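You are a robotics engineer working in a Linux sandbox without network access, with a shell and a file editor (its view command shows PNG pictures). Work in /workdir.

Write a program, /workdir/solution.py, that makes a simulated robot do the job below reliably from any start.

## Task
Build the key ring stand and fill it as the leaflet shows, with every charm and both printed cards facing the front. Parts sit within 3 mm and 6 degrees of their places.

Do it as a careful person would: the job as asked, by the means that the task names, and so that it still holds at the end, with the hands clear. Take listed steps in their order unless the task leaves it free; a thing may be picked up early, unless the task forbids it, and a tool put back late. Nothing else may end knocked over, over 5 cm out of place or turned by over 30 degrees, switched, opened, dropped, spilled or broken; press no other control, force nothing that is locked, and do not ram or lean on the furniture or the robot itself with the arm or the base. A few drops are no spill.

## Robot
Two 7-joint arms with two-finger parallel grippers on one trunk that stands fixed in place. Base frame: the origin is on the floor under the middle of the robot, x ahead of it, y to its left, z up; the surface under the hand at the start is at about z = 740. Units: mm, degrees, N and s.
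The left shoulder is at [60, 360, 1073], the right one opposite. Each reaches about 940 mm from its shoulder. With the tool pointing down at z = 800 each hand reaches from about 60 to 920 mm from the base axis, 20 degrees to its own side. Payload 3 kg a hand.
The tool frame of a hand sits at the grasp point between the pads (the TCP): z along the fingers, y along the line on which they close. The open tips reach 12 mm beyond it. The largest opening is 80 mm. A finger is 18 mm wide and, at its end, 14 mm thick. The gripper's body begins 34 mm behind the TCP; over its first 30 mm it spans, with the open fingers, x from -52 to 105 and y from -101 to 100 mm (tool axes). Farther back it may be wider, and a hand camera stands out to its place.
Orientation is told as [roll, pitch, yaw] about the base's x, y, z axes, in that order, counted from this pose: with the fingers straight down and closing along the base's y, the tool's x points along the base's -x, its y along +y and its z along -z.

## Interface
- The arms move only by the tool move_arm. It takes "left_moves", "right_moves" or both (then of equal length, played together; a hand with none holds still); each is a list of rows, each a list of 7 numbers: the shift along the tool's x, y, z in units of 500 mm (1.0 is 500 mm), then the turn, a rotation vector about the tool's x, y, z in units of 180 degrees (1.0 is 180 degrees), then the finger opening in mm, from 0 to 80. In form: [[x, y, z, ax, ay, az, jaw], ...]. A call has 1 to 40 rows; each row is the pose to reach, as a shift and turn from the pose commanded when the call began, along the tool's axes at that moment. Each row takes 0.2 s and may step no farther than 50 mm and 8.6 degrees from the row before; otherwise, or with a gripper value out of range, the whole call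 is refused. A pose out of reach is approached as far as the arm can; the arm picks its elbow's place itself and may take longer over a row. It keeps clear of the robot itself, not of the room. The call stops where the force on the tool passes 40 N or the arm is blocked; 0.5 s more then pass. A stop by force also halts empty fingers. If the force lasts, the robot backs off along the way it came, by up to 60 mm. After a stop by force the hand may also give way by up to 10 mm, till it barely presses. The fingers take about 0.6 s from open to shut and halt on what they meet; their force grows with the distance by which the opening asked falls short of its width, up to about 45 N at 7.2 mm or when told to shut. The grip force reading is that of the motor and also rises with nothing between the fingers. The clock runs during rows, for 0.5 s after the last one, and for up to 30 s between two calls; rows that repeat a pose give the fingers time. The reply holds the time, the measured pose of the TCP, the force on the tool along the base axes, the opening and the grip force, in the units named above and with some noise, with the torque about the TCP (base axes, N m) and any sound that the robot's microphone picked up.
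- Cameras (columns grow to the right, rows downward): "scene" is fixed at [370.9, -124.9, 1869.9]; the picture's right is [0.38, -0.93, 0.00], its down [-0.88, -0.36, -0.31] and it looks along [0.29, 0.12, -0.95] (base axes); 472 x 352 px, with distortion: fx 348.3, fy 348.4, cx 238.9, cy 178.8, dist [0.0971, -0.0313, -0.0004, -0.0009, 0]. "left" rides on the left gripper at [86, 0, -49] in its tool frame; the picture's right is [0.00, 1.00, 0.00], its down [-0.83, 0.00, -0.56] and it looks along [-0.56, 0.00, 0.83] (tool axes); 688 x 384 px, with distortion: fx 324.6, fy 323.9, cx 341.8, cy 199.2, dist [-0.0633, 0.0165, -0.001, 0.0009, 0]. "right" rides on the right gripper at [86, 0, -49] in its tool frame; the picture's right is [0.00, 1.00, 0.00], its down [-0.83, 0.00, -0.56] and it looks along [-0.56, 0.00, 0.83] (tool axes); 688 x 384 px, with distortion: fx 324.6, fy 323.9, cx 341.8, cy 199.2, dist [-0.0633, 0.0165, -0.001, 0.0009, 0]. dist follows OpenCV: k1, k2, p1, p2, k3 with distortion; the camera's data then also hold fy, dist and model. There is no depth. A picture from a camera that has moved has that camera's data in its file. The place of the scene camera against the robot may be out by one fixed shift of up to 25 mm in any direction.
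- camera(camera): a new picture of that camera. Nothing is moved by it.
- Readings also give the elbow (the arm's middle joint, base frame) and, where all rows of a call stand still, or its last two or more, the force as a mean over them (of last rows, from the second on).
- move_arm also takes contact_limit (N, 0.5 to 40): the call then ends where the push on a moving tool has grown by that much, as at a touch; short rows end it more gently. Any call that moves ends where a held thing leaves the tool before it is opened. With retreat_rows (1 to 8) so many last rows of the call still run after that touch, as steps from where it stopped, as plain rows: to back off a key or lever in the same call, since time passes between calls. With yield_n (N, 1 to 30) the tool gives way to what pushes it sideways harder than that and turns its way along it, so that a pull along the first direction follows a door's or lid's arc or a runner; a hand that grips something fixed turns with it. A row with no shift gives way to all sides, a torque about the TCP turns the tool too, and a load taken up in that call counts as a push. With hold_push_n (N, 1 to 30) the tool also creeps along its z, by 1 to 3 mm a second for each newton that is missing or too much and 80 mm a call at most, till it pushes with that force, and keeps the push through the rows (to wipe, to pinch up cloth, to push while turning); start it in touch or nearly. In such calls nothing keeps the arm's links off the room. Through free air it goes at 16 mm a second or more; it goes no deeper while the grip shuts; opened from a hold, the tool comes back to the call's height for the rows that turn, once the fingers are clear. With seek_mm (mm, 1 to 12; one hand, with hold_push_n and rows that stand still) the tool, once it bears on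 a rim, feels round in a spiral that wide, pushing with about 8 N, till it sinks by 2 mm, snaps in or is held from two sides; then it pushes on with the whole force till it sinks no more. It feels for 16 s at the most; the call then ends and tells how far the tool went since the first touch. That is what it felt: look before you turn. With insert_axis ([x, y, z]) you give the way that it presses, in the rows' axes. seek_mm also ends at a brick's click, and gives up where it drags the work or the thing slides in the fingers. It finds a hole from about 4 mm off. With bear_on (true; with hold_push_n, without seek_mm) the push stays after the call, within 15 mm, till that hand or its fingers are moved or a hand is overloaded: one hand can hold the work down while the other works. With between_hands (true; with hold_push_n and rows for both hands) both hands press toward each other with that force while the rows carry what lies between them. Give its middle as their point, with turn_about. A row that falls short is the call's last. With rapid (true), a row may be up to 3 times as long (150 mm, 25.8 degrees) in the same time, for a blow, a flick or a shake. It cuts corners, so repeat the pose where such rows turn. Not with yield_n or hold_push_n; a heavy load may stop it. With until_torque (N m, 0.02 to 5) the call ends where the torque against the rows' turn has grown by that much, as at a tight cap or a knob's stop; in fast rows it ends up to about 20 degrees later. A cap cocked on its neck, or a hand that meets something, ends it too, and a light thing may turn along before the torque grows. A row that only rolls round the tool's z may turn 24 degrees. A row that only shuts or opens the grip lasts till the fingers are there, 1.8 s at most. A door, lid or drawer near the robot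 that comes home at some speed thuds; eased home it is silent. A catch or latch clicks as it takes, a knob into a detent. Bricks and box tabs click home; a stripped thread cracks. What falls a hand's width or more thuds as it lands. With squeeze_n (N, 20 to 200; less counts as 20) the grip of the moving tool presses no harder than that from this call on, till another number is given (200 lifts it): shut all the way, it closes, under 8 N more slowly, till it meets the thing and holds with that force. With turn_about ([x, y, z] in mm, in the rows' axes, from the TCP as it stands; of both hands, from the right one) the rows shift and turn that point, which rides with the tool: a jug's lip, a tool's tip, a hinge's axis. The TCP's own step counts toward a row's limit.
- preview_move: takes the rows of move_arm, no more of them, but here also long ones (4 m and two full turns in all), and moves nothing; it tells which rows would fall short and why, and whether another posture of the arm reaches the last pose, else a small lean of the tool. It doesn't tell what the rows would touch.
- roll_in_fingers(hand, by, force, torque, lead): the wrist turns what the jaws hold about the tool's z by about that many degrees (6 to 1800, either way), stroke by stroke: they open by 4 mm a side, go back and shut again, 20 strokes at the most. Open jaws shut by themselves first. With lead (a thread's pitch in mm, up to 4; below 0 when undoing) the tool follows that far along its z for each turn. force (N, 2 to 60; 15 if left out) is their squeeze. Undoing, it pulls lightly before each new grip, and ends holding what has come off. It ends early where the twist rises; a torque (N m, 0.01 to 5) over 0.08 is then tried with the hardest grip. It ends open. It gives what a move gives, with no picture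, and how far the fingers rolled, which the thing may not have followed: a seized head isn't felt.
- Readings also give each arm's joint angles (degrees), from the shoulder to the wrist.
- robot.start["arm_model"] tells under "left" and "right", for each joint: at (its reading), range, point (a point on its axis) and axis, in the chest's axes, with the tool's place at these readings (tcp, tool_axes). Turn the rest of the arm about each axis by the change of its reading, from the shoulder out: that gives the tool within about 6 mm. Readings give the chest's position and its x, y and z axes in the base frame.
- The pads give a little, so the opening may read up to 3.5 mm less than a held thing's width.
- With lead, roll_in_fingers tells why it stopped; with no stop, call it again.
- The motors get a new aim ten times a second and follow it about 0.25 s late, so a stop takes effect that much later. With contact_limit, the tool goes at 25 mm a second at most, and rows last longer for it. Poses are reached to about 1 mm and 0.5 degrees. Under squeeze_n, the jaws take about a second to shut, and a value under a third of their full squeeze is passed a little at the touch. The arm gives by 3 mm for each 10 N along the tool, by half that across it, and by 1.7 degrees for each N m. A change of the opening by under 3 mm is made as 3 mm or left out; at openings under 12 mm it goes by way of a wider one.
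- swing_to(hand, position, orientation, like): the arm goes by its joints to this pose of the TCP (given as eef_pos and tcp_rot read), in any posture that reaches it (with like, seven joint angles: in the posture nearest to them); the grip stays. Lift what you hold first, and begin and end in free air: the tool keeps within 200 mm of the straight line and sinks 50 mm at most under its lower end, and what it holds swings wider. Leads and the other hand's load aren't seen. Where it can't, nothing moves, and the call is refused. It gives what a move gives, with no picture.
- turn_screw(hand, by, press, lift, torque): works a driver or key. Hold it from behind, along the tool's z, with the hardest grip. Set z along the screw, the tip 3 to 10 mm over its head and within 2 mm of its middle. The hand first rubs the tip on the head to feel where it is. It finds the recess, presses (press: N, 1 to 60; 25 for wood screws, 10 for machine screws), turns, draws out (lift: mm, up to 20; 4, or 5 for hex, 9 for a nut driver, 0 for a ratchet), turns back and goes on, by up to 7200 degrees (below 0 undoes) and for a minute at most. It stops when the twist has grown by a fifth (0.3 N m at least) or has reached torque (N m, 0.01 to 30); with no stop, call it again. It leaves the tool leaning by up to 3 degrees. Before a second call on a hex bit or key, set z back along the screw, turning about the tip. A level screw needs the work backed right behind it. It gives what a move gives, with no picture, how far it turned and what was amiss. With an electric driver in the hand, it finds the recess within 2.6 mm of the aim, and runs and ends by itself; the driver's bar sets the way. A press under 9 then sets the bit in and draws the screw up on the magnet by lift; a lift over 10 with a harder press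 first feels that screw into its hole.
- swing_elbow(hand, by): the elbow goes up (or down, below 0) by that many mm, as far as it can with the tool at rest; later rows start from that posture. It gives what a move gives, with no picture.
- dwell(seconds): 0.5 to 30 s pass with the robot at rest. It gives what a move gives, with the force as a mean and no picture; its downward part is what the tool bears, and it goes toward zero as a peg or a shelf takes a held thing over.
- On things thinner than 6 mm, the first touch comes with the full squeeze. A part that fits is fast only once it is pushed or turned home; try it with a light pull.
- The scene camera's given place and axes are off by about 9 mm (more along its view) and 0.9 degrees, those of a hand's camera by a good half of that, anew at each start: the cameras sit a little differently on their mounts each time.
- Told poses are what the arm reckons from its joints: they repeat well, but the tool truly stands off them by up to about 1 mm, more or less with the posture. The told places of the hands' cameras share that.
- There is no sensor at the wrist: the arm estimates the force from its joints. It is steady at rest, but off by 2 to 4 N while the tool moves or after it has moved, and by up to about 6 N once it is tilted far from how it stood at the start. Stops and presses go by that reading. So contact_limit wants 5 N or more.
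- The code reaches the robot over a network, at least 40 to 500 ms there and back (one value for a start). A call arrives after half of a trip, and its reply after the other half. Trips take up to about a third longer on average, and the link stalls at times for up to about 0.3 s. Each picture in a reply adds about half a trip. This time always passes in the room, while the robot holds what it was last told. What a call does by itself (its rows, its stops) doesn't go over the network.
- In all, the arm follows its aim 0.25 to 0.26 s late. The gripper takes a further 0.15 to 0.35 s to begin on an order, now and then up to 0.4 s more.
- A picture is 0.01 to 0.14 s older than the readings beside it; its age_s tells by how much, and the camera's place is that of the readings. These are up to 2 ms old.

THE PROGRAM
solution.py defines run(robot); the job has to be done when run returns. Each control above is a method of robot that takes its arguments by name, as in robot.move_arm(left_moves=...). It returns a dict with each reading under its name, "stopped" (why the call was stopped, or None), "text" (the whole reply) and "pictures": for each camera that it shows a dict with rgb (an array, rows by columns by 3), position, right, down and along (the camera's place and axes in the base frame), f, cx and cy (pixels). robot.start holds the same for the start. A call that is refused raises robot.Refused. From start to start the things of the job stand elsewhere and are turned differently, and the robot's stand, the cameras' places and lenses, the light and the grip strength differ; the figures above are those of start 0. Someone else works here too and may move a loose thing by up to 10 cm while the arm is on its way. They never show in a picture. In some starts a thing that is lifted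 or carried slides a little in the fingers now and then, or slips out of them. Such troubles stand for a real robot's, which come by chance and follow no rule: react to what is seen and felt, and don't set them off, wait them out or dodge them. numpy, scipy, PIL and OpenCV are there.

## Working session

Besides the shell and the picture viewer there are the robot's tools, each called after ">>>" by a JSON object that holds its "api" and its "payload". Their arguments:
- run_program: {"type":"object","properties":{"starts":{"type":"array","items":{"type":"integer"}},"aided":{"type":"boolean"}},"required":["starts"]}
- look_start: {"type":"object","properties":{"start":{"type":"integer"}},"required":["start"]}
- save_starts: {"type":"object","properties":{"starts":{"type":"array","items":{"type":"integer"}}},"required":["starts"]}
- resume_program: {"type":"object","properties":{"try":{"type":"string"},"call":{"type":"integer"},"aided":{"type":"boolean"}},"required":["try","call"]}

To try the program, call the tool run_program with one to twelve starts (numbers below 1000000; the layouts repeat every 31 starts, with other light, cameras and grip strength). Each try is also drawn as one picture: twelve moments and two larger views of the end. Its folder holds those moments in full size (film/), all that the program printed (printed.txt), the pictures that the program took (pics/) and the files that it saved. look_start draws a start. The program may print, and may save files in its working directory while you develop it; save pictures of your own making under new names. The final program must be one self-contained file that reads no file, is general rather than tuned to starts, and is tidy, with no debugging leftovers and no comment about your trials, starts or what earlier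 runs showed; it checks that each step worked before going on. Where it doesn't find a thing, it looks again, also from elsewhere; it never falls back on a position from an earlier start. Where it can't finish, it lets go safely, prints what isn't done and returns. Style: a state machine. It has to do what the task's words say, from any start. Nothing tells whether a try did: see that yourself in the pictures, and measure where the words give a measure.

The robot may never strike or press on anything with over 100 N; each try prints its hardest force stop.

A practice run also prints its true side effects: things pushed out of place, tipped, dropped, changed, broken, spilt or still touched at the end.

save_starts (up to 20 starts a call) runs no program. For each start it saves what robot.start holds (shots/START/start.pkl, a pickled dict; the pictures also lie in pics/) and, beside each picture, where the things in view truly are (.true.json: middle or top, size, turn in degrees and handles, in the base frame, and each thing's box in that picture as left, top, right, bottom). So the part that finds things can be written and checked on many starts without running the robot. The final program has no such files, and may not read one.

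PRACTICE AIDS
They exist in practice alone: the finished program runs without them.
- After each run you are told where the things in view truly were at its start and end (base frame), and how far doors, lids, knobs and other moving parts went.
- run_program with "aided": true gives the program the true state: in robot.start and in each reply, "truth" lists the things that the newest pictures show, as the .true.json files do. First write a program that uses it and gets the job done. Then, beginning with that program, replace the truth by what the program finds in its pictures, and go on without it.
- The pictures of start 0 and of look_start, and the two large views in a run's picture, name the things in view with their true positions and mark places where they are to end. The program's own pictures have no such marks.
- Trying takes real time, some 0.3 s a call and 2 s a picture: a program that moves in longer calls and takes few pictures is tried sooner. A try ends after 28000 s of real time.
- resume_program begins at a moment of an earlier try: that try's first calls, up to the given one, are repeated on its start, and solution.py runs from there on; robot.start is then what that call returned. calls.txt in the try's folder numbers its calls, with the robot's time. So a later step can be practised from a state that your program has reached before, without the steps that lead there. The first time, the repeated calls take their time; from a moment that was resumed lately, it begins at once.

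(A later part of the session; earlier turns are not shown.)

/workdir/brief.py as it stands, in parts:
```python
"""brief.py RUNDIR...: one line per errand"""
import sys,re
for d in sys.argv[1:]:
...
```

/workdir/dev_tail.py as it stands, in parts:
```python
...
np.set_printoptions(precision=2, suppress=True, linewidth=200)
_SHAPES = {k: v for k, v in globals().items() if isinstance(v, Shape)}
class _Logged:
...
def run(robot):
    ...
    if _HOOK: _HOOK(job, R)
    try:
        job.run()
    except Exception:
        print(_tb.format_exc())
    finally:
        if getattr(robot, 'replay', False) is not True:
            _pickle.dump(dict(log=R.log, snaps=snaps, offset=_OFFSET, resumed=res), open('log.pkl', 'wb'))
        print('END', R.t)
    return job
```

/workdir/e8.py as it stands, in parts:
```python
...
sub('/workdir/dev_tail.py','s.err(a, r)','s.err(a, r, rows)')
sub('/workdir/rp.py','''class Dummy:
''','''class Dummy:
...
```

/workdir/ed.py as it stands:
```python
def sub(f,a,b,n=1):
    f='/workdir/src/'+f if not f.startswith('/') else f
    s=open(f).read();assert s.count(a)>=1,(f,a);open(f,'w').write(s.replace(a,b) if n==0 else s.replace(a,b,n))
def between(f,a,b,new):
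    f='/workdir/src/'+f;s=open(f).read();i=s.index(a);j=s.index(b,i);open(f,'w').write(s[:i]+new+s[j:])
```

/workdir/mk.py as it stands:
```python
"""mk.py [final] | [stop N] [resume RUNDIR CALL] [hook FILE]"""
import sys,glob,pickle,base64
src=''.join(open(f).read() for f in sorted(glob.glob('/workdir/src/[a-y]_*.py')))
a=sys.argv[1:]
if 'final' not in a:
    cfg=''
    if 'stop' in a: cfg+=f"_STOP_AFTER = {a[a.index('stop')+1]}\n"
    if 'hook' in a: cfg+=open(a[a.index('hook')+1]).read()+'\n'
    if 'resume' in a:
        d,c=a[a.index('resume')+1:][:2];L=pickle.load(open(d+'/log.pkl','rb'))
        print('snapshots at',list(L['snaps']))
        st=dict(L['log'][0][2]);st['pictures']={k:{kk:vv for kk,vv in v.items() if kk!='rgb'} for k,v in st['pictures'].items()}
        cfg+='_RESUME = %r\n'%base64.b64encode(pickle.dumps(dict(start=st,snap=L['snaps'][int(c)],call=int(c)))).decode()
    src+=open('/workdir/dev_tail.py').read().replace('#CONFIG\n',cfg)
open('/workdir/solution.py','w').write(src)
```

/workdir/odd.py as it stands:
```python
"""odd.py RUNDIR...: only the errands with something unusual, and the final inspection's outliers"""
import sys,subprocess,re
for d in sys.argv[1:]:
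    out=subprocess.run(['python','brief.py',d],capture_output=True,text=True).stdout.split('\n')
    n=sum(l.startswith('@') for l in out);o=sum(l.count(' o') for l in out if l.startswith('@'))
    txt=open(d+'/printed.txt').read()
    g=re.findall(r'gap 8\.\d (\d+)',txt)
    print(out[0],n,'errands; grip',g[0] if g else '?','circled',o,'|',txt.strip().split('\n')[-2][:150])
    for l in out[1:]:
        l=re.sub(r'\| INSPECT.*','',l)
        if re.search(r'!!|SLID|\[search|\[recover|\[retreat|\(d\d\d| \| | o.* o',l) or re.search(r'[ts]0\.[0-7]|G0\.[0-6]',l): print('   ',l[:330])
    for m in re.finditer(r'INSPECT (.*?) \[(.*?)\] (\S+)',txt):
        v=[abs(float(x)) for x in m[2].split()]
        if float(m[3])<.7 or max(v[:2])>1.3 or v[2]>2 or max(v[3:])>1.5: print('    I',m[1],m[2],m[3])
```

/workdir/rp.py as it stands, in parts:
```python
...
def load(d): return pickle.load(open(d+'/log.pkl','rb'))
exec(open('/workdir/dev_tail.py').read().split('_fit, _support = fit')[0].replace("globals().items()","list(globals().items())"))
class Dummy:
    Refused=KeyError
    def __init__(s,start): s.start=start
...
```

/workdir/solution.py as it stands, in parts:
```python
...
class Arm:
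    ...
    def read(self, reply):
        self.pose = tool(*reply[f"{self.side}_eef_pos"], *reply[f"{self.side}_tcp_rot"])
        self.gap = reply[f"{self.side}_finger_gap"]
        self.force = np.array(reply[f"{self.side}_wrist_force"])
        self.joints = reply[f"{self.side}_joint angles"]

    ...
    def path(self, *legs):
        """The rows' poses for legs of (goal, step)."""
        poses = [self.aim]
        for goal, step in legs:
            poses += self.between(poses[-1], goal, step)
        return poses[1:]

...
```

```bash
cd /workdir && python - <<'E'
from ed import *
sub('/workdir/dev_tail.py',"_SHAPES = {k","import builtins as _bi\n_TRACE = []\ndef print(*a):\n    s = ' '.join(map(str, a)); _TRACE.append(s)\n    if not (s.startswith((' ', 'PLAN', 'INSPECT')) or s.endswith(' is in')): _bi.print(s)\n_SHAPES = {k")
sub('/workdir/dev_tail.py',"        print('END', R.t)\n","        print('END', R.t)\n        if getattr(robot, 'replay', False) is not True: open('trace.txt', 'w').write('\\n'.join(_TRACE) + '\\n')\n")
sub('/workdir/brief.py',"open(d+'/printed.txt')","open(d+('/trace.txt' if os.path.exists(d+'/trace.txt') else '/printed.txt'))")
sub('/workdir/brief.py',"import sys,re","import sys,re,os")
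sub('/workdir/odd.py',"open(d+'/printed.txt')","open(d+('/trace.txt' if os.path.exists(d+'/trace.txt') else '/printed.txt'))")
sub('/workdir/odd.py',"import sys,subprocess,re","import sys,subprocess,re,os")
sub('/workdir/rp.py',"class Dummy:","import builtins;print=builtins.print\nclass Dummy:")
E
python mk.py; python -c "import ast;ast.parse(open('solution.py').read())"; grep -n -i -B3 -A12 "recover\|left the tool\|thud" runs/017_start0/printed.txt | head -60
```

```text
845-      fit base [ 0.57 -0.4   1.28  0.12  0.11  0.03]
846-      support base 0.52
847-  [search]
848:    #495 808s move l n17 [ 615.7   -6.2 1030.5] e [ 1.8 -2.3  0.5 -0.1  0.1 -1.7] F [ 0.7 -0.5  1.3] gap 0.0 34.9 stopped in row 17 (left hand): the held thing left the tool; the commanded pose is now the measured one
849:search: stopped in row 17 (left hand): the held thing left the tool; the commanded pose is now the measured one
850-  [finish]
851-    #496 810s move l n11 [ 439.   380.4 1060. ] e [-1.   0.4  0.  -0.1  0.2 -0.1] F [-0.2 -0.3 -0.5] gap 0.0 34.4 
852-    #497 811s move r n1 [ 440.  -379.6 1060.4] e [ 0.   0.4  0.4 -0.1  0.  -0.1] F [-0.5 -0.5 -0.3] gap 14.0 0.0 
853-not done: white key ring in row 2, blue key ring in row 2, blue key ring in row 3, yellow key ring in row 3, yellow key ring in row 2
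854-END 811.3
```

>>> {"api": "run_program", "payload": {"starts": [64,65,66,68,69,71,72,73,74,76,79,80]}}

```text
start 64: the program ran to its end; ended at 164 s after 108 calls; force stops 0; side effects: none; picture: runs/023_start64/film.png
truly, at the start (base frame, mm): key ring stand base middle [735.0, -30.0, 759.0], turned -90.0 degrees; stepped side middle [795.0, -230.0, 802.0], turned -90.0 degrees; stepped side middle [795.0, -300.0, 802.0], turned -90.0 degrees; slotted rail middle [558.0, -229.0, 761.0], turned -85.0 degrees; slotted rail middle [629.0, -325.0, 761.0], turned -90.0 degrees; slotted rail middle [686.0, -325.0, 761.0], turned -90.0 degrees; carded pig key ring middle [659.0, 238.0, 791.0], turned -90.0 degrees; carded pig key ring middle [584.0, 302.0, 791.0], turned -90.0 degrees; carded pig key ring middle [734.0, 366.0, 791.0], turned -90.0 degrees; carded bear key ring middle [584.0, 174.0, 791.0], turned -90.0 degrees; carded bear key ring middle [734.0, 238.0, 791.0], turned -90.0 degrees; carded bear key ring middle [659.0, 366.0, 791.0], turned -90.0 degrees; carded cat key ring middle [584.0, 366.0, 791.0], turned -90.0 degrees; carded cat key ring middle [659.0, 174.0, 791.0], turned -90.0 degrees; carded cat key ring middle [734.0, 302.0, 791.0], turned -90.0 degrees; carded frog key ring middle [659.0, 302.0, 791.0], turned -90.0 degrees
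truly, at the end (base frame, mm): key ring stand base middle [689.0, -6.0, 759.0], turned -92.0 degrees; stepped side middle [686.0, -91.0, 802.0], turned -92.0 degrees; stepped side middle [692.0, 79.0, 802.0], turned -92.0 degrees; slotted rail middle [555.0, -230.0, 761.0], turned -86.0 degrees; slotted rail middle [629.0, -325.0, 761.0], turned -90.0 degrees; slotted rail middle [686.0, -325.0, 761.0], turned -90.0 degrees; carded pig key ring middle [658.0, 238.0, 791.0], turned -90.0 degrees; carded pig key ring middle [583.0, 302.0, 791.0], turned -90.0 degrees; carded pig key ring middle [734.0, 366.0, 791.0], turned -90.0 degrees; carded bear key ring middle [583.0, 174.0, 791.0], turned -90.0 degrees; carded bear key ring middle [733.0, 238.0, 791.0], turned -90.0 degrees; carded bear key ring middle [658.0, 366.0, 791.0], turned -90.0 degrees; carded cat key ring middle [583.0, 366.0, 791.0], turned -90.0 degrees; carded cat key ring middle [658.0, 174.0, 791.0], turned -90.0 degrees; carded cat key ring middle [733.0, 302.0, 791.0], turned -90.0 degrees; carded frog key ring middle [658.0, 302.0, 791.0], turned -90.0 degrees
set_in: stopped in row 4 (left hand): the held thing left the tool; the commanded pose is now the measured one
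LOST rail
not done: rail 1, rail 2, rail 3, sign, price card, yellow key ring in row 1, blue key ring in row 1, red key ring in row 1, white key ring in row 1, red key ring in row 2, red key ring in row 3, white key ring in row 3, white key ring in row 2, blue key ring in row 2, blue key ring in row 3, yellow key ring in row 3, yellow key ring in row 2
END 163.7

start 65: the program ran to its end; ended at 889 s after 564 calls; force stops 0; side effects: none; picture: runs/023_start65/film.png
truly, at the start (base frame, mm): key ring stand base middle [713.0, -72.0, 759.0], turned -7.0 degrees; stepped side middle [845.0, -280.0, 802.0], turned -90.0 degrees; stepped side middle [845.0, -350.0, 802.0], turned -90.0 degrees; slotted rail middle [626.0, -328.0, 761.0], turned -90.0 degrees; slotted rail middle [679.0, -375.0, 761.0], turned -90.0 degrees; slotted rail middle [736.0, -375.0, 761.0], turned -90.0 degrees; carded pig key ring middle [709.0, 188.0, 791.0], turned -90.0 degrees; carded pig key ring middle [634.0, 252.0, 791.0], turned -90.0 degrees; carded pig key ring middle [784.0, 316.0, 791.0], turned -90.0 degrees; carded bear key ring middle [634.0, 124.0, 791.0], turned -90.0 degrees; carded bear key ring middle [784.0, 188.0, 791.0], turned -90.0 degrees; carded bear key ring middle [709.0, 316.0, 791.0], turned -90.0 degrees; carded cat key ring middle [634.0, 316.0, 791.0], turned -90.0 degrees; carded cat key ring middle [709.0, 124.0, 791.0], turned -90.0 degrees; carded cat key ring middle [784.0, 252.0, 791.0], turned -90.0 degrees; carded frog key ring middle [709.0, 252.0, 791.0], turned -90.0 degrees
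truly, at the end (base frame, mm): key ring stand base middle [671.0, -51.0, 759.0], turned -90.0 degrees; stepped side middle [671.0, -136.0, 802.0], turned -90.0 degrees; stepped side middle [671.0, 34.0, 802.0], turned -90.0 degrees; slotted rail middle [671.0, -51.0, 823.0], turned 90.0 degrees; slotted rail middle [719.0, -50.0, 851.0], turned -90.0 degrees; slotted rail middle [623.0, -50.0, 795.0], turned 90.0 degrees; carded pig key ring middle [713.0, 36.0, 885.0], turned -90.0 degrees; carded pig key ring middle [618.0, 36.0, 829.0], turned -90.0 degrees; carded pig key ring middle [664.0, 35.0, 857.0], turned -90.0 degrees; carded bear key ring middle [616.0, -22.0, 829.0], turned -90.0 degrees; carded bear key ring middle [713.0, -21.0, 885.0], turned -90.0 degrees; carded bear key ring middle [664.0, -21.0, 857.0], turned -90.0 degrees; carded cat key ring middle [616.0, -78.0, 829.0], turned -90.0 degrees; carded cat key ring middle [664.0, -78.0, 857.0], turned -90.0 degrees; carded cat key ring middle [712.0, -78.0, 885.0], turned -90.0 degrees; carded frog key ring middle [713.0, -137.0, 885.0], turned -90.0 degrees
survey: the base is not to be seen
set_in: the price card does not go in
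the stand is built and filled
END 889.3

start 66: the program ran to its end; ended at 850 s after 506 calls; force stops 0; side effects: none; picture: runs/023_start66/film.png
truly, at the start (base frame, mm): key ring stand base middle [646.0, -52.0, 759.0], turned 179.0 degrees; stepped side middle [795.0, -230.0, 802.0], turned -90.0 degrees; stepped side middle [795.0, -300.0, 802.0], turned -90.0 degrees; slotted rail middle [572.0, -325.0, 761.0], turned -90.0 degrees; slotted rail middle [629.0, -325.0, 761.0], turned -90.0 degrees; slotted rail middle [686.0, -325.0, 761.0], turned -90.0 degrees; carded pig key ring middle [659.0, 238.0, 791.0], turned -90.0 degrees; carded pig key ring middle [584.0, 302.0, 791.0], turned -90.0 degrees; carded pig key ring middle [734.0, 366.0, 791.0], turned -90.0 degrees; carded bear key ring middle [584.0, 174.0, 791.0], turned -90.0 degrees; carded bear key ring middle [734.0, 238.0, 791.0], turned -90.0 degrees; carded bear key ring middle [659.0, 366.0, 791.0], turned -90.0 degrees; carded cat key ring middle [584.0, 366.0, 791.0], turned -90.0 degrees; carded cat key ring middle [659.0, 174.0, 791.0], turned -90.0 degrees; carded cat key ring middle [734.0, 302.0, 791.0], turned -90.0 degrees; carded frog key ring middle [659.0, 302.0, 791.0], turned -90.0 degrees
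truly, at the end (base frame, mm): key ring stand base middle [659.0, -9.0, 759.0], turned -89.0 degrees; stepped side middle [661.0, -95.0, 802.0], turned -89.0 degrees; stepped side middle [659.0, 75.0, 802.0], turned -89.0 degrees; slotted rail middle [707.0, -9.0, 851.0], turned -89.0 degrees; slotted rail middle [660.0, -9.0, 823.0], turned -89.0 degrees; slotted rail middle [612.0, -10.0, 795.0], turned -89.0 degrees; carded pig key ring middle [702.0, 76.0, 885.0], turned -89.0 degrees; carded pig key ring middle [605.0, 75.0, 829.0], turned -89.0 degrees; carded pig key ring middle [652.0, 76.0, 857.0], turned -89.0 degrees; carded bear key ring middle [604.0, 19.0, 829.0], turned -89.0 degrees; carded bear key ring middle [700.0, 20.0, 885.0], turned -89.0 degrees; carded bear key ring middle [653.0, 20.0, 857.0], turned -89.0 degrees; carded cat key ring middle [605.0, -38.0, 829.0], turned -89.0 degrees; carded cat key ring middle [653.0, -38.0, 857.0], turned -89.0 degrees; carded cat key ring middle [701.0, -38.0, 885.0], turned -89.0 degrees; carded frog key ring middle [702.0, -94.0, 885.0], turned -89.0 degrees
the stand is built and filled
END 850.2

start 68: the program ran to its end; ended at 722 s after 472 calls; force stops 0; side effects: none; picture: runs/023_start68/film.png
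truly, at the start (base frame, mm): key ring stand base middle [733.0, -63.0, 759.0], turned -89.0 degrees; stepped side middle [795.0, -230.0, 802.0], turned -90.0 degrees; stepped side middle [795.0, -300.0, 802.0], turned -90.0 degrees; slotted rail middle [572.0, -325.0, 761.0], turned -90.0 degrees; slotted rail middle [629.0, -325.0, 761.0], turned -90.0 degrees; slotted rail middle [686.0, -325.0, 761.0], turned -90.0 degrees; carded pig key ring middle [659.0, 238.0, 791.0], turned -90.0 degrees; carded pig key ring middle [584.0, 302.0, 791.0], turned -90.0 degrees; carded pig key ring middle [734.0, 366.0, 791.0], turned -90.0 degrees; carded bear key ring middle [584.0, 174.0, 791.0], turned -90.0 degrees; carded bear key ring middle [734.0, 238.0, 791.0], turned -90.0 degrees; carded bear key ring middle [659.0, 366.0, 791.0], turned -90.0 degrees; carded cat key ring middle [584.0, 366.0, 791.0], turned -90.0 degrees; carded cat key ring middle [659.0, 174.0, 791.0], turned -90.0 degrees; carded cat key ring middle [734.0, 302.0, 791.0], turned -90.0 degrees; carded frog key ring middle [659.0, 302.0, 791.0], turned -90.0 degrees
truly, at the end (base frame, mm): key ring stand base middle [665.0, -7.0, 759.0], turned -92.0 degrees; stepped side middle [662.0, -92.0, 802.0], turned -92.0 degrees; stepped side middle [669.0, 78.0, 802.0], turned -92.0 degrees; slotted rail middle [617.0, -6.0, 795.0], turned -92.0 degrees; slotted rail middle [666.0, -8.0, 823.0], turned -92.0 degrees; slotted rail middle [714.0, -9.0, 851.0], turned -92.0 degrees; carded pig key ring middle [710.0, 77.0, 885.0], turned -92.0 degrees; carded pig key ring middle [614.0, 80.0, 829.0], turned -92.0 degrees; carded pig key ring middle [663.0, 77.0, 857.0], turned -92.0 degrees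; carded bear key ring middle [612.0, 23.0, 829.0], turned -92.0 degrees; carded bear key ring middle [709.0, 20.0, 885.0], turned -92.0 degrees; carded bear key ring middle [660.0, 21.0, 857.0], turned -92.0 degrees; carded cat key ring middle [610.0, -34.0, 829.0], turned -92.0 degrees; carded cat key ring middle [658.0, -36.0, 857.0], turned -92.0 degrees; carded cat key ring middle [706.0, -37.0, 885.0], turned -92.0 degrees; carded frog key ring middle [705.0, -93.0, 885.0], turned -92.0 degrees
set_in: stopped in row 5 (left hand): the held thing left the tool; the commanded pose is now the measured one
LOST sign
no snapshot <<run_path>.Part object at 0x7f767cc79650> is not in list
no snapshot <<run_path>.Part object at 0x7f767cc79650> is not in list
no snapshot <<run_path>.Part object at 0x7f767cc79650> is not in list
no snapshot <<run_path>.Part object at 0x7f767cc79650> is not in list
no snapshot <<run_path>.Part object at 0x7f767cc79650> is not in list
no snapshot <<run_path>.Part object at 0x7f767cc79650> is not in list
set_in: the white key ring in row 2 does not go in
no snapshot <<run_path>.Part object at 0x7f767cc79650> is not in list
no snapshot <<run_path>.Part object at 0x7f767cc79650> is not in list
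no snapshot <<run_path>.Part object at 0x7f767cc79650> is not in list
no snapshot <<run_path>.Part object at 0x7f767cc79650> is not in list
no snapshot <<run_path>.Part object at 0x7f767cc79650> is not in list
no snapshot <<run_path>.Part object at 0x7f767cc79650> is not in list
no snapshot <<run_path>.Part object at 0x7f767cc79650> is not in list
no snapshot <<run_path>.Part object at 0x7f767cc79650> is not in list
no snapshot <<run_path>.Part object at 0x7f767cc79650> is not in list
no snapshot <<run_path>.Part object at 0x7f767cc79650> is not in list
no snapshot <<run_path>.Part object at 0x7f767cc79650> is not in list
no snapshot <<run_path>.Part object at 0x7f767cc79650> is not in list
the stand is built and filled
END 722.0

start 69: the program ran to its end; ended at 279 s after 151 calls; force stops 0; side effects: none; picture: runs/023_start69/film.png
truly, at the start (base frame, mm): key ring stand base middle [701.0, -18.0, 759.0], turned -164.0 degrees; stepped side middle [795.0, -230.0, 802.0], turned -90.0 degrees; stepped side middle [795.0, -300.0, 802.0], turned -90.0 degrees; slotted rail middle [572.0, -325.0, 761.0], turned -90.0 degrees; slotted rail middle [629.0, -325.0, 761.0], turned -90.0 degrees; slotted rail middle [677.0, -333.0, 761.0], turned -90.0 degrees; carded pig key ring middle [659.0, 238.0, 791.0], turned -90.0 degrees; carded pig key ring middle [584.0, 302.0, 791.0], turned -90.0 degrees; carded pig key ring middle [734.0, 366.0, 791.0], turned -90.0 degrees; carded bear key ring middle [584.0, 174.0, 791.0], turned -90.0 degrees; carded bear key ring middle [734.0, 238.0, 791.0], turned -90.0 degrees; carded bear key ring middle [659.0, 366.0, 791.0], turned -90.0 degrees; carded cat key ring middle [584.0, 366.0, 791.0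], turned -90.0 degrees; carded cat key ring middle [659.0, 174.0, 791.0], turned -90.0 degrees; carded cat key ring middle [734.0, 302.0, 791.0], turned -90.0 degrees; carded frog key ring middle [659.0, 302.0, 791.0], turned -90.0 degrees
truly, at the end (base frame, mm): key ring stand base middle [663.0, -6.0, 759.0], turned -92.0 degrees; stepped side middle [660.0, -92.0, 802.0], turned -92.0 degrees; stepped side middle [666.0, 79.0, 802.0], turned -92.0 degrees; slotted rail middle [615.0, -6.0, 795.0], turned 88.0 degrees; slotted rail middle [629.0, -314.0, 761.0], turned -89.0 degrees; slotted rail middle [677.0, -333.0, 761.0], turned -90.0 degrees; carded pig key ring middle [658.0, 238.0, 791.0], turned -90.0 degrees; carded pig key ring middle [583.0, 302.0, 791.0], turned -90.0 degrees; carded pig key ring middle [733.0, 366.0, 791.0], turned -90.0 degrees; carded bear key ring middle [583.0, 174.0, 791.0], turned -90.0 degrees; carded bear key ring middle [733.0, 238.0, 791.0], turned -90.0 degrees; carded bear key ring middle [658.0, 366.0, 791.0], turned -90.0 degrees; carded cat key ring middle [583.0, 366.0, 791.0], turned -90.0 degrees; carded cat key ring middle [658.0, 174.0, 791.0], turned -90.0 degrees; carded cat key ring middle [733.0, 302.0, 791.0], turned -90.0 degrees; carded frog key ring middle [658.0, 302.0, 791.0], turned -90.0 degrees
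set_in: stopped in row 4 (right hand): the held thing left the tool; the commanded pose is now the measured one
LOST rail
not done: rail 2, rail 3, sign, price card, yellow key ring in row 1, blue key ring in row 1, red key ring in row 1, white key ring in row 1, red key ring in row 2, red key ring in row 3, white key ring in row 3, white key ring in row 2, blue key ring in row 2, blue key ring in row 3, yellow key ring in row 3, yellow key ring in row 2
END 278.7

start 71: the program ran to its end; ended at 660 s after 458 calls; force stops 0; side effects: none; picture: runs/023_start71/film.png
truly, at the start (base frame, mm): key ring stand base middle [735.0, -30.0, 759.0], turned -90.0 degrees; stepped side middle [795.0, -230.0, 802.0], turned -90.0 degrees; stepped side middle [795.0, -300.0, 802.0], turned -90.0 degrees; slotted rail middle [572.0, -325.0, 761.0], turned -90.0 degrees; slotted rail middle [629.0, -325.0, 761.0], turned -90.0 degrees; slotted rail middle [686.0, -295.0, 761.0], turned -94.0 degrees; carded pig key ring middle [659.0, 238.0, 791.0], turned -90.0 degrees; carded pig key ring middle [584.0, 302.0, 791.0], turned -90.0 degrees; carded pig key ring middle [734.0, 366.0, 791.0], turned -90.0 degrees; carded bear key ring middle [584.0, 174.0, 791.0], turned -90.0 degrees; carded bear key ring middle [734.0, 238.0, 791.0], turned -90.0 degrees; carded bear key ring middle [659.0, 366.0, 791.0], turned -90.0 degrees; carded cat key ring middle [584.0, 366.0, 791.0], turned -90.0 degrees; carded cat key ring middle [659.0, 174.0, 791.0], turned -90.0 degrees; carded cat key ring middle [734.0, 302.0, 791.0], turned -90.0 degrees; carded frog key ring middle [659.0, 302.0, 791.0], turned -90.0 degrees
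truly, at the end (base frame, mm): key ring stand base middle [664.0, -5.0, 759.0], turned -92.0 degrees; stepped side middle [661.0, -90.0, 802.0], turned -92.0 degrees; stepped side middle [667.0, 80.0, 802.0], turned -92.0 degrees; slotted rail middle [665.0, -5.0, 823.0], turned -92.0 degrees; slotted rail middle [712.0, -7.0, 851.0], turned -92.0 degrees; slotted rail middle [616.0, -4.0, 795.0], turned 88.0 degrees; carded pig key ring middle [710.0, 79.0, 885.0], turned -92.0 degrees; carded pig key ring middle [613.0, 82.0, 829.0], turned -92.0 degrees; carded pig key ring middle [661.0, 80.0, 857.0], turned -92.0 degrees; carded bear key ring middle [584.0, 174.0, 791.0], turned -90.0 degrees; carded bear key ring middle [707.0, 22.0, 885.0], turned -92.0 degrees; carded bear key ring middle [659.0, 24.0, 857.0], turned -92.0 degrees; carded cat key ring middle [608.0, -31.0, 829.0], turned -92.0 degrees; carded cat key ring middle [657.0, -33.0, 857.0], turned -92.0 degrees; carded cat key ring middle [705.0, -35.0, 885.0], turned -92.0 degrees; carded frog key ring middle [704.0, -92.0, 885.0], turned -92.0 degrees
take: stopped in row 4 (left hand): the held thing left the tool; the commanded pose is now the measured one
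LOST blue
no snapshot <<run_path>.Part object at 0x7fe0e1397980> is not in list
no snapshot <<run_path>.Part object at 0x7fe0e1397980> is not in list
no snapshot <<run_path>.Part object at 0x7fe0e1397980> is not in list
no snapshot <<run_path>.Part object at 0x7fe0e1397980> is not in list
no snapshot <<run_path>.Part object at 0x7fe0e1397980> is not in list
no snapshot <<run_path>.Part object at 0x7fe0e1397980> is not in list
no snapshot <<run_path>.Part object at 0x7fe0e1397980> is not in list
no snapshot <<run_path>.Part object at 0x7fe0e1397980> is not in list
no snapshot <<run_path>.Part object at 0x7fe0e1397980> is not in list
no snapshot <<run_path>.Part object at 0x7fe0e1397980> is not in list
no snapshot <<run_path>.Part object at 0x7fe0e1397980> is not in list
no snapshot <<run_path>.Part object at 0x7fe0e1397980> is not in list
no snapshot <<run_path>.Part object at 0x7fe0e1397980> is not in list
no snapshot <<run_path>.Part object at 0x7fe0e1397980> is not in list
no snapshot <<run_path>.Part object at 0x7fe0e1397980> is not in list
the stand is built and filled
END 659.5

start 72: the program ran to its end; ended at 926 s after 632 calls; force stops 0; side effects: none; picture: runs/023_start72/film.png
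truly, at the start (base frame, mm): key ring stand base middle [735.0, -30.0, 759.0], turned -90.0 degrees; stepped side middle [795.0, -230.0, 802.0], turned -90.0 degrees; stepped side middle [795.0, -300.0, 802.0], turned -90.0 degrees; slotted rail middle [567.0, -248.0, 761.0], turned 86.0 degrees; slotted rail middle [629.0, -325.0, 761.0], turned -90.0 degrees; slotted rail middle [680.0, -357.0, 761.0], turned 92.0 degrees; carded pig key ring middle [659.0, 238.0, 791.0], turned -90.0 degrees; carded pig key ring middle [584.0, 302.0, 791.0], turned -90.0 degrees; carded pig key ring middle [734.0, 366.0, 791.0], turned -90.0 degrees; carded bear key ring middle [584.0, 174.0, 791.0], turned -90.0 degrees; carded bear key ring middle [734.0, 238.0, 791.0], turned -90.0 degrees; carded bear key ring middle [659.0, 366.0, 791.0], turned -90.0 degrees; carded cat key ring middle [584.0, 366.0, 791.0], turned -90.0 degrees; carded cat key ring middle [659.0, 174.0, 791.0], turned -90.0 degrees; carded cat key ring middle [734.0, 302.0, 791.0], turned -90.0 degrees; carded frog key ring middle [659.0, 302.0, 791.0], turned -90.0 degrees
truly, at the end (base frame, mm): key ring stand base middle [665.0, 4.0, 759.0], turned -92.0 degrees; stepped side middle [662.0, -81.0, 802.0], turned -92.0 degrees; stepped side middle [668.0, 89.0, 802.0], turned -92.0 degrees; slotted rail middle [617.0, 6.0, 795.0], turned 88.0 degrees; slotted rail middle [665.0, 3.0, 823.0], turned 88.0 degrees; slotted rail middle [713.0, 2.0, 851.0], turned 88.0 degrees; carded pig key ring middle [659.0, 233.0, 791.0], turned -90.0 degrees; carded pig key ring middle [614.0, 91.0, 829.0], turned -92.0 degrees; carded pig key ring middle [734.0, 361.0, 791.0], turned -90.0 degrees; carded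 bear key ring middle [612.0, 35.0, 829.0], turned -92.0 degrees; carded bear key ring middle [734.0, 232.0, 791.0], turned -90.0 degrees; carded bear key ring middle [661.0, 37.0, 854.0], turned 81.0 degrees; carded cat key ring middle [609.0, -23.0, 829.0], turned -92.0 degrees; carded cat key ring middle [657.0, -22.0, 861.0], turned -92.0 degrees; carded cat key ring middle [705.0, -26.0, 885.0], turned -92.0 degrees; carded frog key ring middle [703.0, -82.0, 885.0], turned -92.0 degrees
set_in: the blue key ring in row 2 does not go in
set_in: the blue key ring in row 2 does not go in
set_in: the yellow key ring in row 2 does not go in
set_in: the yellow key ring in row 2 does not go in
set_in: the yellow key ring in row 2 does not go in
set_in: the yellow key ring in row 2 does not go in
set_in: the yellow key ring in row 2 does not go in
set_in: the yellow key ring in row 2 does not go in
set_in: the yellow key ring in row 2 does not go in
set_in: the yellow key ring in row 2 does not go in
set_in: the yellow key ring in row 2 does not go in
set_in: the yellow key ring in row 2 does not go in
set_in: the yellow key ring in row 2 does not go in
set_in: the yellow key ring in row 2 does not go in
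not done: blue key ring in row 3, yellow key ring in row 3, yellow key ring in row 2
END 926.4

start 73: the program ran to its end; ended at 837 s after 461 calls; force stops 0; side effects: none; picture: runs/023_start73/film.png
truly, at the start (base frame, mm): key ring stand base middle [705.0, -56.0, 759.0], turned 5.0 degrees; stepped side middle [795.0, -230.0, 802.0], turned -90.0 degrees; stepped side middle [795.0, -300.0, 802.0], turned -90.0 degrees; slotted rail middle [572.0, -325.0, 761.0], turned -90.0 degrees; slotted rail middle [629.0, -325.0, 761.0], turned -90.0 degrees; slotted rail middle [686.0, -325.0, 761.0], turned -90.0 degrees; carded pig key ring middle [659.0, 238.0, 791.0], turned -90.0 degrees; carded pig key ring middle [584.0, 302.0, 791.0], turned -90.0 degrees; carded pig key ring middle [734.0, 366.0, 791.0], turned -90.0 degrees; carded bear key ring middle [584.0, 174.0, 791.0], turned -90.0 degrees; carded bear key ring middle [734.0, 238.0, 791.0], turned -90.0 degrees; carded bear key ring middle [659.0, 366.0, 791.0], turned -90.0 degrees; carded cat key ring middle [584.0, 366.0, 791.0], turned -90.0 degrees; carded cat key ring middle [659.0, 174.0, 791.0], turned -90.0 degrees; carded cat key ring middle [734.0, 302.0, 791.0], turned -90.0 degrees; carded frog key ring middle [659.0, 302.0, 791.0], turned -90.0 degrees
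truly, at the end (base frame, mm): key ring stand base middle [661.0, -7.0, 759.0], turned -91.0 degrees; stepped side middle [663.0, 77.0, 802.0], turned -91.0 degrees; stepped side middle [660.0, -92.0, 802.0], turned -91.0 degrees; slotted rail middle [614.0, -7.0, 795.0], turned 89.0 degrees; slotted rail middle [662.0, -8.0, 823.0], turned -91.0 degrees; slotted rail middle [710.0, -8.0, 851.0], turned -91.0 degrees; carded pig key ring middle [704.0, 77.0, 885.0], turned -91.0 degrees; carded pig key ring middle [608.0, 79.0, 829.0], turned -91.0 degrees; carded pig key ring middle [721.0, 327.0, 785.0], turned 10.0 degrees; carded bear key ring middle [608.0, 22.0, 829.0], turned -91.0 degrees; carded bear key ring middle [703.0, 20.0, 885.0], turned -91.0 degrees; carded bear key ring middle [656.0, 20.0, 857.0], turned -91.0 degrees; carded cat key ring middle [583.0, 366.0, 791.0], turned -90.0 degrees; carded cat key ring middle [655.0, -37.0, 857.0], turned -91.0 degrees; carded cat key ring middle [702.0, -37.0, 885.0], turned -91.0 degrees; carded frog key ring middle [702.0, -93.0, 885.0], turned -91.0 degrees
set_in: stopped in row 8 (left hand): the held thing left the tool; the commanded pose is now the measured one
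LOST sign
no snapshot <<run_path>.Part object at 0x7fbd1327d650> is not in list
no snapshot <<run_path>.Part object at 0x7fbd1327d650> is not in list
no snapshot <<run_path>.Part object at 0x7fbd1327d650> is not in list
no snapshot <<run_path>.Part object at 0x7fbd1327d650> is not in list
take: stopped in row 4 (left hand): the held thing left the tool; the commanded pose is now the measured one
LOST red
no snapshot <<run_path>.Part object at 0x7fbd1327d650> is not in list
no snapshot <<run_path>.Part object at 0x7fbd1327d650> is not in list
no snapshot <<run_path>.Part object at 0x7fbd1327d650> is not in list
no snapshot <<run_path>.Part object at 0x7fbd1327d650> is not in list
no snapshot <<run_path>.Part object at 0x7fbd1327d650> is not in list
no snapshot <<run_path>.Part object at 0x7fbd1327d650> is not in list
no snapshot <<run_path>.Part object at 0x7fbd1327d650> is not in list
no snapshot <<run_path>.Part object at 0x7fbd1327d650> is not in list
no snapshot <<run_path>.Part object at 0x7fbd1327d650> is not in list
no snapshot <<run_path>.Part object at 0x7fbd1327d650> is not in list
no snapshot <<run_path>.Part object at 0x7fbd1327d650> is not in list
no snapshot <<run_path>.Part object at 0x7fbd1327d650> is not in list
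no snapshot <<run_path>.Part object at 0x7fbd1327d650> is not in list
set_in: stopped in row 6 (left hand): the held thing left the tool; the commanded pose is now the measured one
LOST yellow
no snapshot <<run_path>.Part object at 0x7fbd1327d650> is not in list
the stand is built and filled
END 836.3

start 74: the program ran to its end; ended at 756 s after 496 calls; force stops 0; side effects: none; picture: runs/023_start74/film.png
truly, at the start (base frame, mm): key ring stand base middle [728.0, -59.0, 759.0], turned 9.0 degrees; stepped side middle [795.0, -280.0, 802.0], turned -90.0 degrees; stepped side middle [795.0, -350.0, 802.0], turned -90.0 degrees; slotted rail middle [572.0, -375.0, 761.0], turned -90.0 degrees; slotted rail middle [629.0, -375.0, 761.0], turned -90.0 degrees; slotted rail middle [686.0, -375.0, 761.0], turned -90.0 degrees; carded pig key ring middle [659.0, 188.0, 791.0], turned -90.0 degrees; carded pig key ring middle [584.0, 252.0, 791.0], turned -90.0 degrees; carded pig key ring middle [734.0, 316.0, 791.0], turned -90.0 degrees; carded bear key ring middle [584.0, 124.0, 791.0], turned -90.0 degrees; carded bear key ring middle [734.0, 188.0, 791.0], turned -90.0 degrees; carded bear key ring middle [659.0, 316.0, 791.0], turned -90.0 degrees; carded cat key ring middle [584.0, 316.0, 791.0], turned -90.0 degrees; carded cat key ring middle [659.0, 124.0, 791.0], turned -90.0 degrees; carded cat key ring middle [734.0, 252.0, 791.0], turned -90.0 degrees; carded frog key ring middle [659.0, 252.0, 791.0], turned -90.0 degrees
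truly, at the end (base frame, mm): key ring stand base middle [662.0, -57.0, 759.0], turned -90.0 degrees; stepped side middle [662.0, 28.0, 802.0], turned -90.0 degrees; stepped side middle [662.0, -142.0, 802.0], turned -90.0 degrees; slotted rail middle [614.0, -57.0, 795.0], turned 90.0 degrees; slotted rail middle [662.0, -57.0, 823.0], turned 90.0 degrees; slotted rail middle [710.0, -58.0, 851.0], turned -90.0 degrees; carded pig key ring middle [705.0, 28.0, 885.0], turned -90.0 degrees; carded pig key ring middle [608.0, 29.0, 829.0], turned -90.0 degrees; carded pig key ring middle [657.0, 27.0, 857.0], turned -90.0 degrees; carded bear key ring middle [608.0, -27.0, 829.0], turned -90.0 degrees; carded bear key ring middle [703.0, -30.0, 885.0], turned -90.0 degrees; carded bear key ring middle [655.0, -28.0, 857.0], turned -90.0 degrees; carded cat key ring middle [607.0, -84.0, 829.0], turned -90.0 degrees; carded cat key ring middle [656.0, -86.0, 857.0], turned -90.0 degrees; carded cat key ring middle [703.0, -85.0, 885.0], turned -90.0 degrees; carded frog key ring middle [703.0, -143.0, 885.0], turned -90.0 degrees
the stand is built and filled
END 756.0

start 76: the program ran to its end; ended at 707 s after 484 calls; force stops 0; side effects: none; picture: runs/023_start76/film.png
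truly, at the start (base frame, mm): key ring stand base middle [722.0, -40.0, 759.0], turned -169.0 degrees; stepped side middle [795.0, -230.0, 802.0], turned -90.0 degrees; stepped side middle [795.0, -300.0, 802.0], turned -90.0 degrees; slotted rail middle [572.0, -325.0, 761.0], turned -90.0 degrees; slotted rail middle [629.0, -325.0, 761.0], turned -90.0 degrees; slotted rail middle [686.0, -325.0, 761.0], turned -90.0 degrees; carded pig key ring middle [659.0, 238.0, 791.0], turned -90.0 degrees; carded pig key ring middle [584.0, 302.0, 791.0], turned -90.0 degrees; carded pig key ring middle [734.0, 366.0, 791.0], turned -90.0 degrees; carded bear key ring middle [584.0, 174.0, 791.0], turned -90.0 degrees; carded bear key ring middle [734.0, 238.0, 791.0], turned -90.0 degrees; carded bear key ring middle [659.0, 366.0, 791.0], turned -90.0 degrees; carded cat key ring middle [584.0, 366.0, 791.0], turned -90.0 degrees; carded cat key ring middle [659.0, 174.0, 791.0], turned -90.0 degrees; carded cat key ring middle [734.0, 302.0, 791.0], turned -90.0 degrees; carded frog key ring middle [659.0, 302.0, 791.0], turned -90.0 degrees
truly, at the end (base frame, mm): key ring stand base middle [660.0, -6.0, 759.0], turned -90.0 degrees; stepped side middle [661.0, -91.0, 802.0], turned -90.0 degrees; stepped side middle [660.0, 79.0, 802.0], turned -90.0 degrees; slotted rail middle [613.0, -5.0, 795.0], turned -90.0 degrees; slotted rail middle [661.0, -5.0, 823.0], turned -90.0 degrees; slotted rail middle [709.0, -6.0, 851.0], turned -90.0 degrees; carded pig key ring middle [702.0, 79.0, 885.0], turned -90.0 degrees; carded pig key ring middle [607.0, 80.0, 829.0], turned -90.0 degrees; carded pig key ring middle [654.0, 80.0, 857.0], turned -90.0 degrees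; carded bear key ring middle [606.0, 23.0, 829.0], turned -90.0 degrees; carded bear key ring middle [702.0, 22.0, 885.0], turned -90.0 degrees; carded bear key ring middle [655.0, 24.0, 857.0], turned -90.0 degrees; carded cat key ring middle [606.0, -33.0, 829.0], turned -90.0 degrees; carded cat key ring middle [654.0, -33.0, 857.0], turned -90.0 degrees; carded cat key ring middle [702.0, -35.0, 885.0], turned -90.0 degrees; carded frog key ring middle [702.0, -92.0, 885.0], turned -90.0 degrees
the stand is built and filled
END 706.8

start 79: the program ran to its end; ended at 206 s after 138 calls; force stops 0; side effects: none; picture: runs/023_start79/film.png
truly, at the start (base frame, mm): key ring stand base middle [785.0, -30.0, 759.0], turned -90.0 degrees; stepped side middle [845.0, -230.0, 802.0], turned -90.0 degrees; stepped side middle [845.0, -300.0, 802.0], turned -90.0 degrees; slotted rail middle [599.0, -236.0, 761.0], turned -84.0 degrees; slotted rail middle [679.0, -325.0, 761.0], turned -90.0 degrees; slotted rail middle [736.0, -325.0, 761.0], turned -90.0 degrees; carded pig key ring middle [709.0, 238.0, 791.0], turned -90.0 degrees; carded pig key ring middle [634.0, 302.0, 791.0], turned -90.0 degrees; carded pig key ring middle [784.0, 366.0, 791.0], turned -90.0 degrees; carded bear key ring middle [634.0, 174.0, 791.0], turned -90.0 degrees; carded bear key ring middle [784.0, 238.0, 791.0], turned -90.0 degrees; carded bear key ring middle [709.0, 366.0, 791.0], turned -90.0 degrees; carded cat key ring middle [634.0, 366.0, 791.0], turned -90.0 degrees; carded cat key ring middle [709.0, 174.0, 791.0], turned -90.0 degrees; carded cat key ring middle [784.0, 302.0, 791.0], turned -90.0 degrees; carded frog key ring middle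 [709.0, 302.0, 791.0], turned -90.0 degrees
truly, at the end (base frame, mm): key ring stand base middle [716.0, 5.0, 759.0], turned -92.0 degrees; stepped side middle [714.0, -80.0, 802.0], turned -92.0 degrees; stepped side middle [719.0, 90.0, 802.0], turned -92.0 degrees; slotted rail middle [669.0, 6.0, 795.0], turned -92.0 degrees; slotted rail middle [717.0, 5.0, 823.0], turned -92.0 degrees; slotted rail middle [736.0, -326.0, 761.0], turned -90.0 degrees; carded pig key ring middle [708.0, 238.0, 791.0], turned -90.0 degrees; carded pig key ring middle [634.0, 302.0, 791.0], turned -90.0 degrees; carded pig key ring middle [784.0, 366.0, 791.0], turned -90.0 degrees; carded bear key ring middle [633.0, 174.0, 791.0], turned -90.0 degrees; carded bear key ring middle [783.0, 238.0, 791.0], turned -90.0 degrees; carded bear key ring middle [709.0, 366.0, 791.0], turned -90.0 degrees; carded cat key ring middle [634.0, 366.0, 791.0], turned -90.0 degrees; carded cat key ring middle [708.0, 174.0, 791.0], turned -90.0 degrees; carded cat key ring middle [784.0, 302.0, 791.0], turned -90.0 degrees; carded frog key ring middle [709.0, 302.0, 791.0], turned -90.0 degrees
take: stopped in row 4 (right hand): the held thing left the tool; the commanded pose is now the measured one
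LOST rail
not done: rail 3, sign, price card, yellow key ring in row 1, blue key ring in row 1, red key ring in row 1, white key ring in row 1, red key ring in row 2, red key ring in row 3, white key ring in row 3, white key ring in row 2, blue key ring in row 2, blue key ring in row 3, yellow key ring in row 3, yellow key ring in row 2
END 205.5

start 80: the program ran to its end; ended at 839 s after 495 calls; force stops 0; side effects: none; picture: runs/023_start80/film.png
truly, at the start (base frame, mm): key ring stand base middle [741.0, 14.0, 759.0], turned -103.0 degrees; stepped side middle [845.0, -180.0, 802.0], turned -90.0 degrees; stepped side middle [845.0, -250.0, 802.0], turned -90.0 degrees; slotted rail middle [608.0, -310.0, 761.0], turned -81.0 degrees; slotted rail middle [679.0, -275.0, 761.0], turned -90.0 degrees; slotted rail middle [736.0, -275.0, 761.0], turned -90.0 degrees; carded pig key ring middle [709.0, 288.0, 791.0], turned -90.0 degrees; carded pig key ring middle [634.0, 352.0, 791.0], turned -90.0 degrees; carded pig key ring middle [784.0, 416.0, 791.0], turned -90.0 degrees; carded bear key ring middle [634.0, 224.0, 791.0], turned -90.0 degrees; carded bear key ring middle [784.0, 288.0, 791.0], turned -90.0 degrees; carded bear key ring middle [709.0, 416.0, 791.0], turned -90.0 degrees; carded cat key ring middle [634.0, 416.0, 791.0], turned -90.0 degrees; carded cat key ring middle [709.0, 224.0, 791.0], turned -90.0 degrees; carded cat key ring middle [784.0, 352.0, 791.0], turned -90.0 degrees; carded frog key ring middle [709.0, 352.0, 791.0], turned -90.0 degrees
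truly, at the end (base frame, mm): key ring stand base middle [690.0, 0.0, 759.0], turned -92.0 degrees; stepped side middle [687.0, -85.0, 802.0], turned -92.0 degrees; stepped side middle [693.0, 85.0, 802.0], turned -92.0 degrees; slotted rail middle [642.0, 2.0, 795.0], turned -92.0 degrees; slotted rail middle [690.0, 0.0, 823.0], turned -92.0 degrees; slotted rail middle [738.0, -2.0, 851.0], turned -92.0 degrees; carded pig key ring middle [735.0, 84.0, 885.0], turned -92.0 degrees; carded pig key ring middle [638.0, 88.0, 829.0], turned -92.0 degrees; carded pig key ring middle [686.0, 86.0, 857.0], turned -92.0 degrees; carded bear key ring middle [636.0, 31.0, 829.0], turned -92.0 degrees; carded bear key ring middle [732.0, 27.0, 885.0], turned -92.0 degrees; carded bear key ring middle [684.0, 29.0, 857.0], turned -92.0 degrees; carded cat key ring middle [634.0, -26.0, 829.0], turned -92.0 degrees; carded cat key ring middle [682.0, -28.0, 857.0], turned -92.0 degrees; carded cat key ring middle [730.0, -30.0, 885.0], turned -92.0 degrees; carded frog key ring middle [728.0, -86.0, 885.0], turned -92.0 degrees
the stand is built and filled
END 839.1
```

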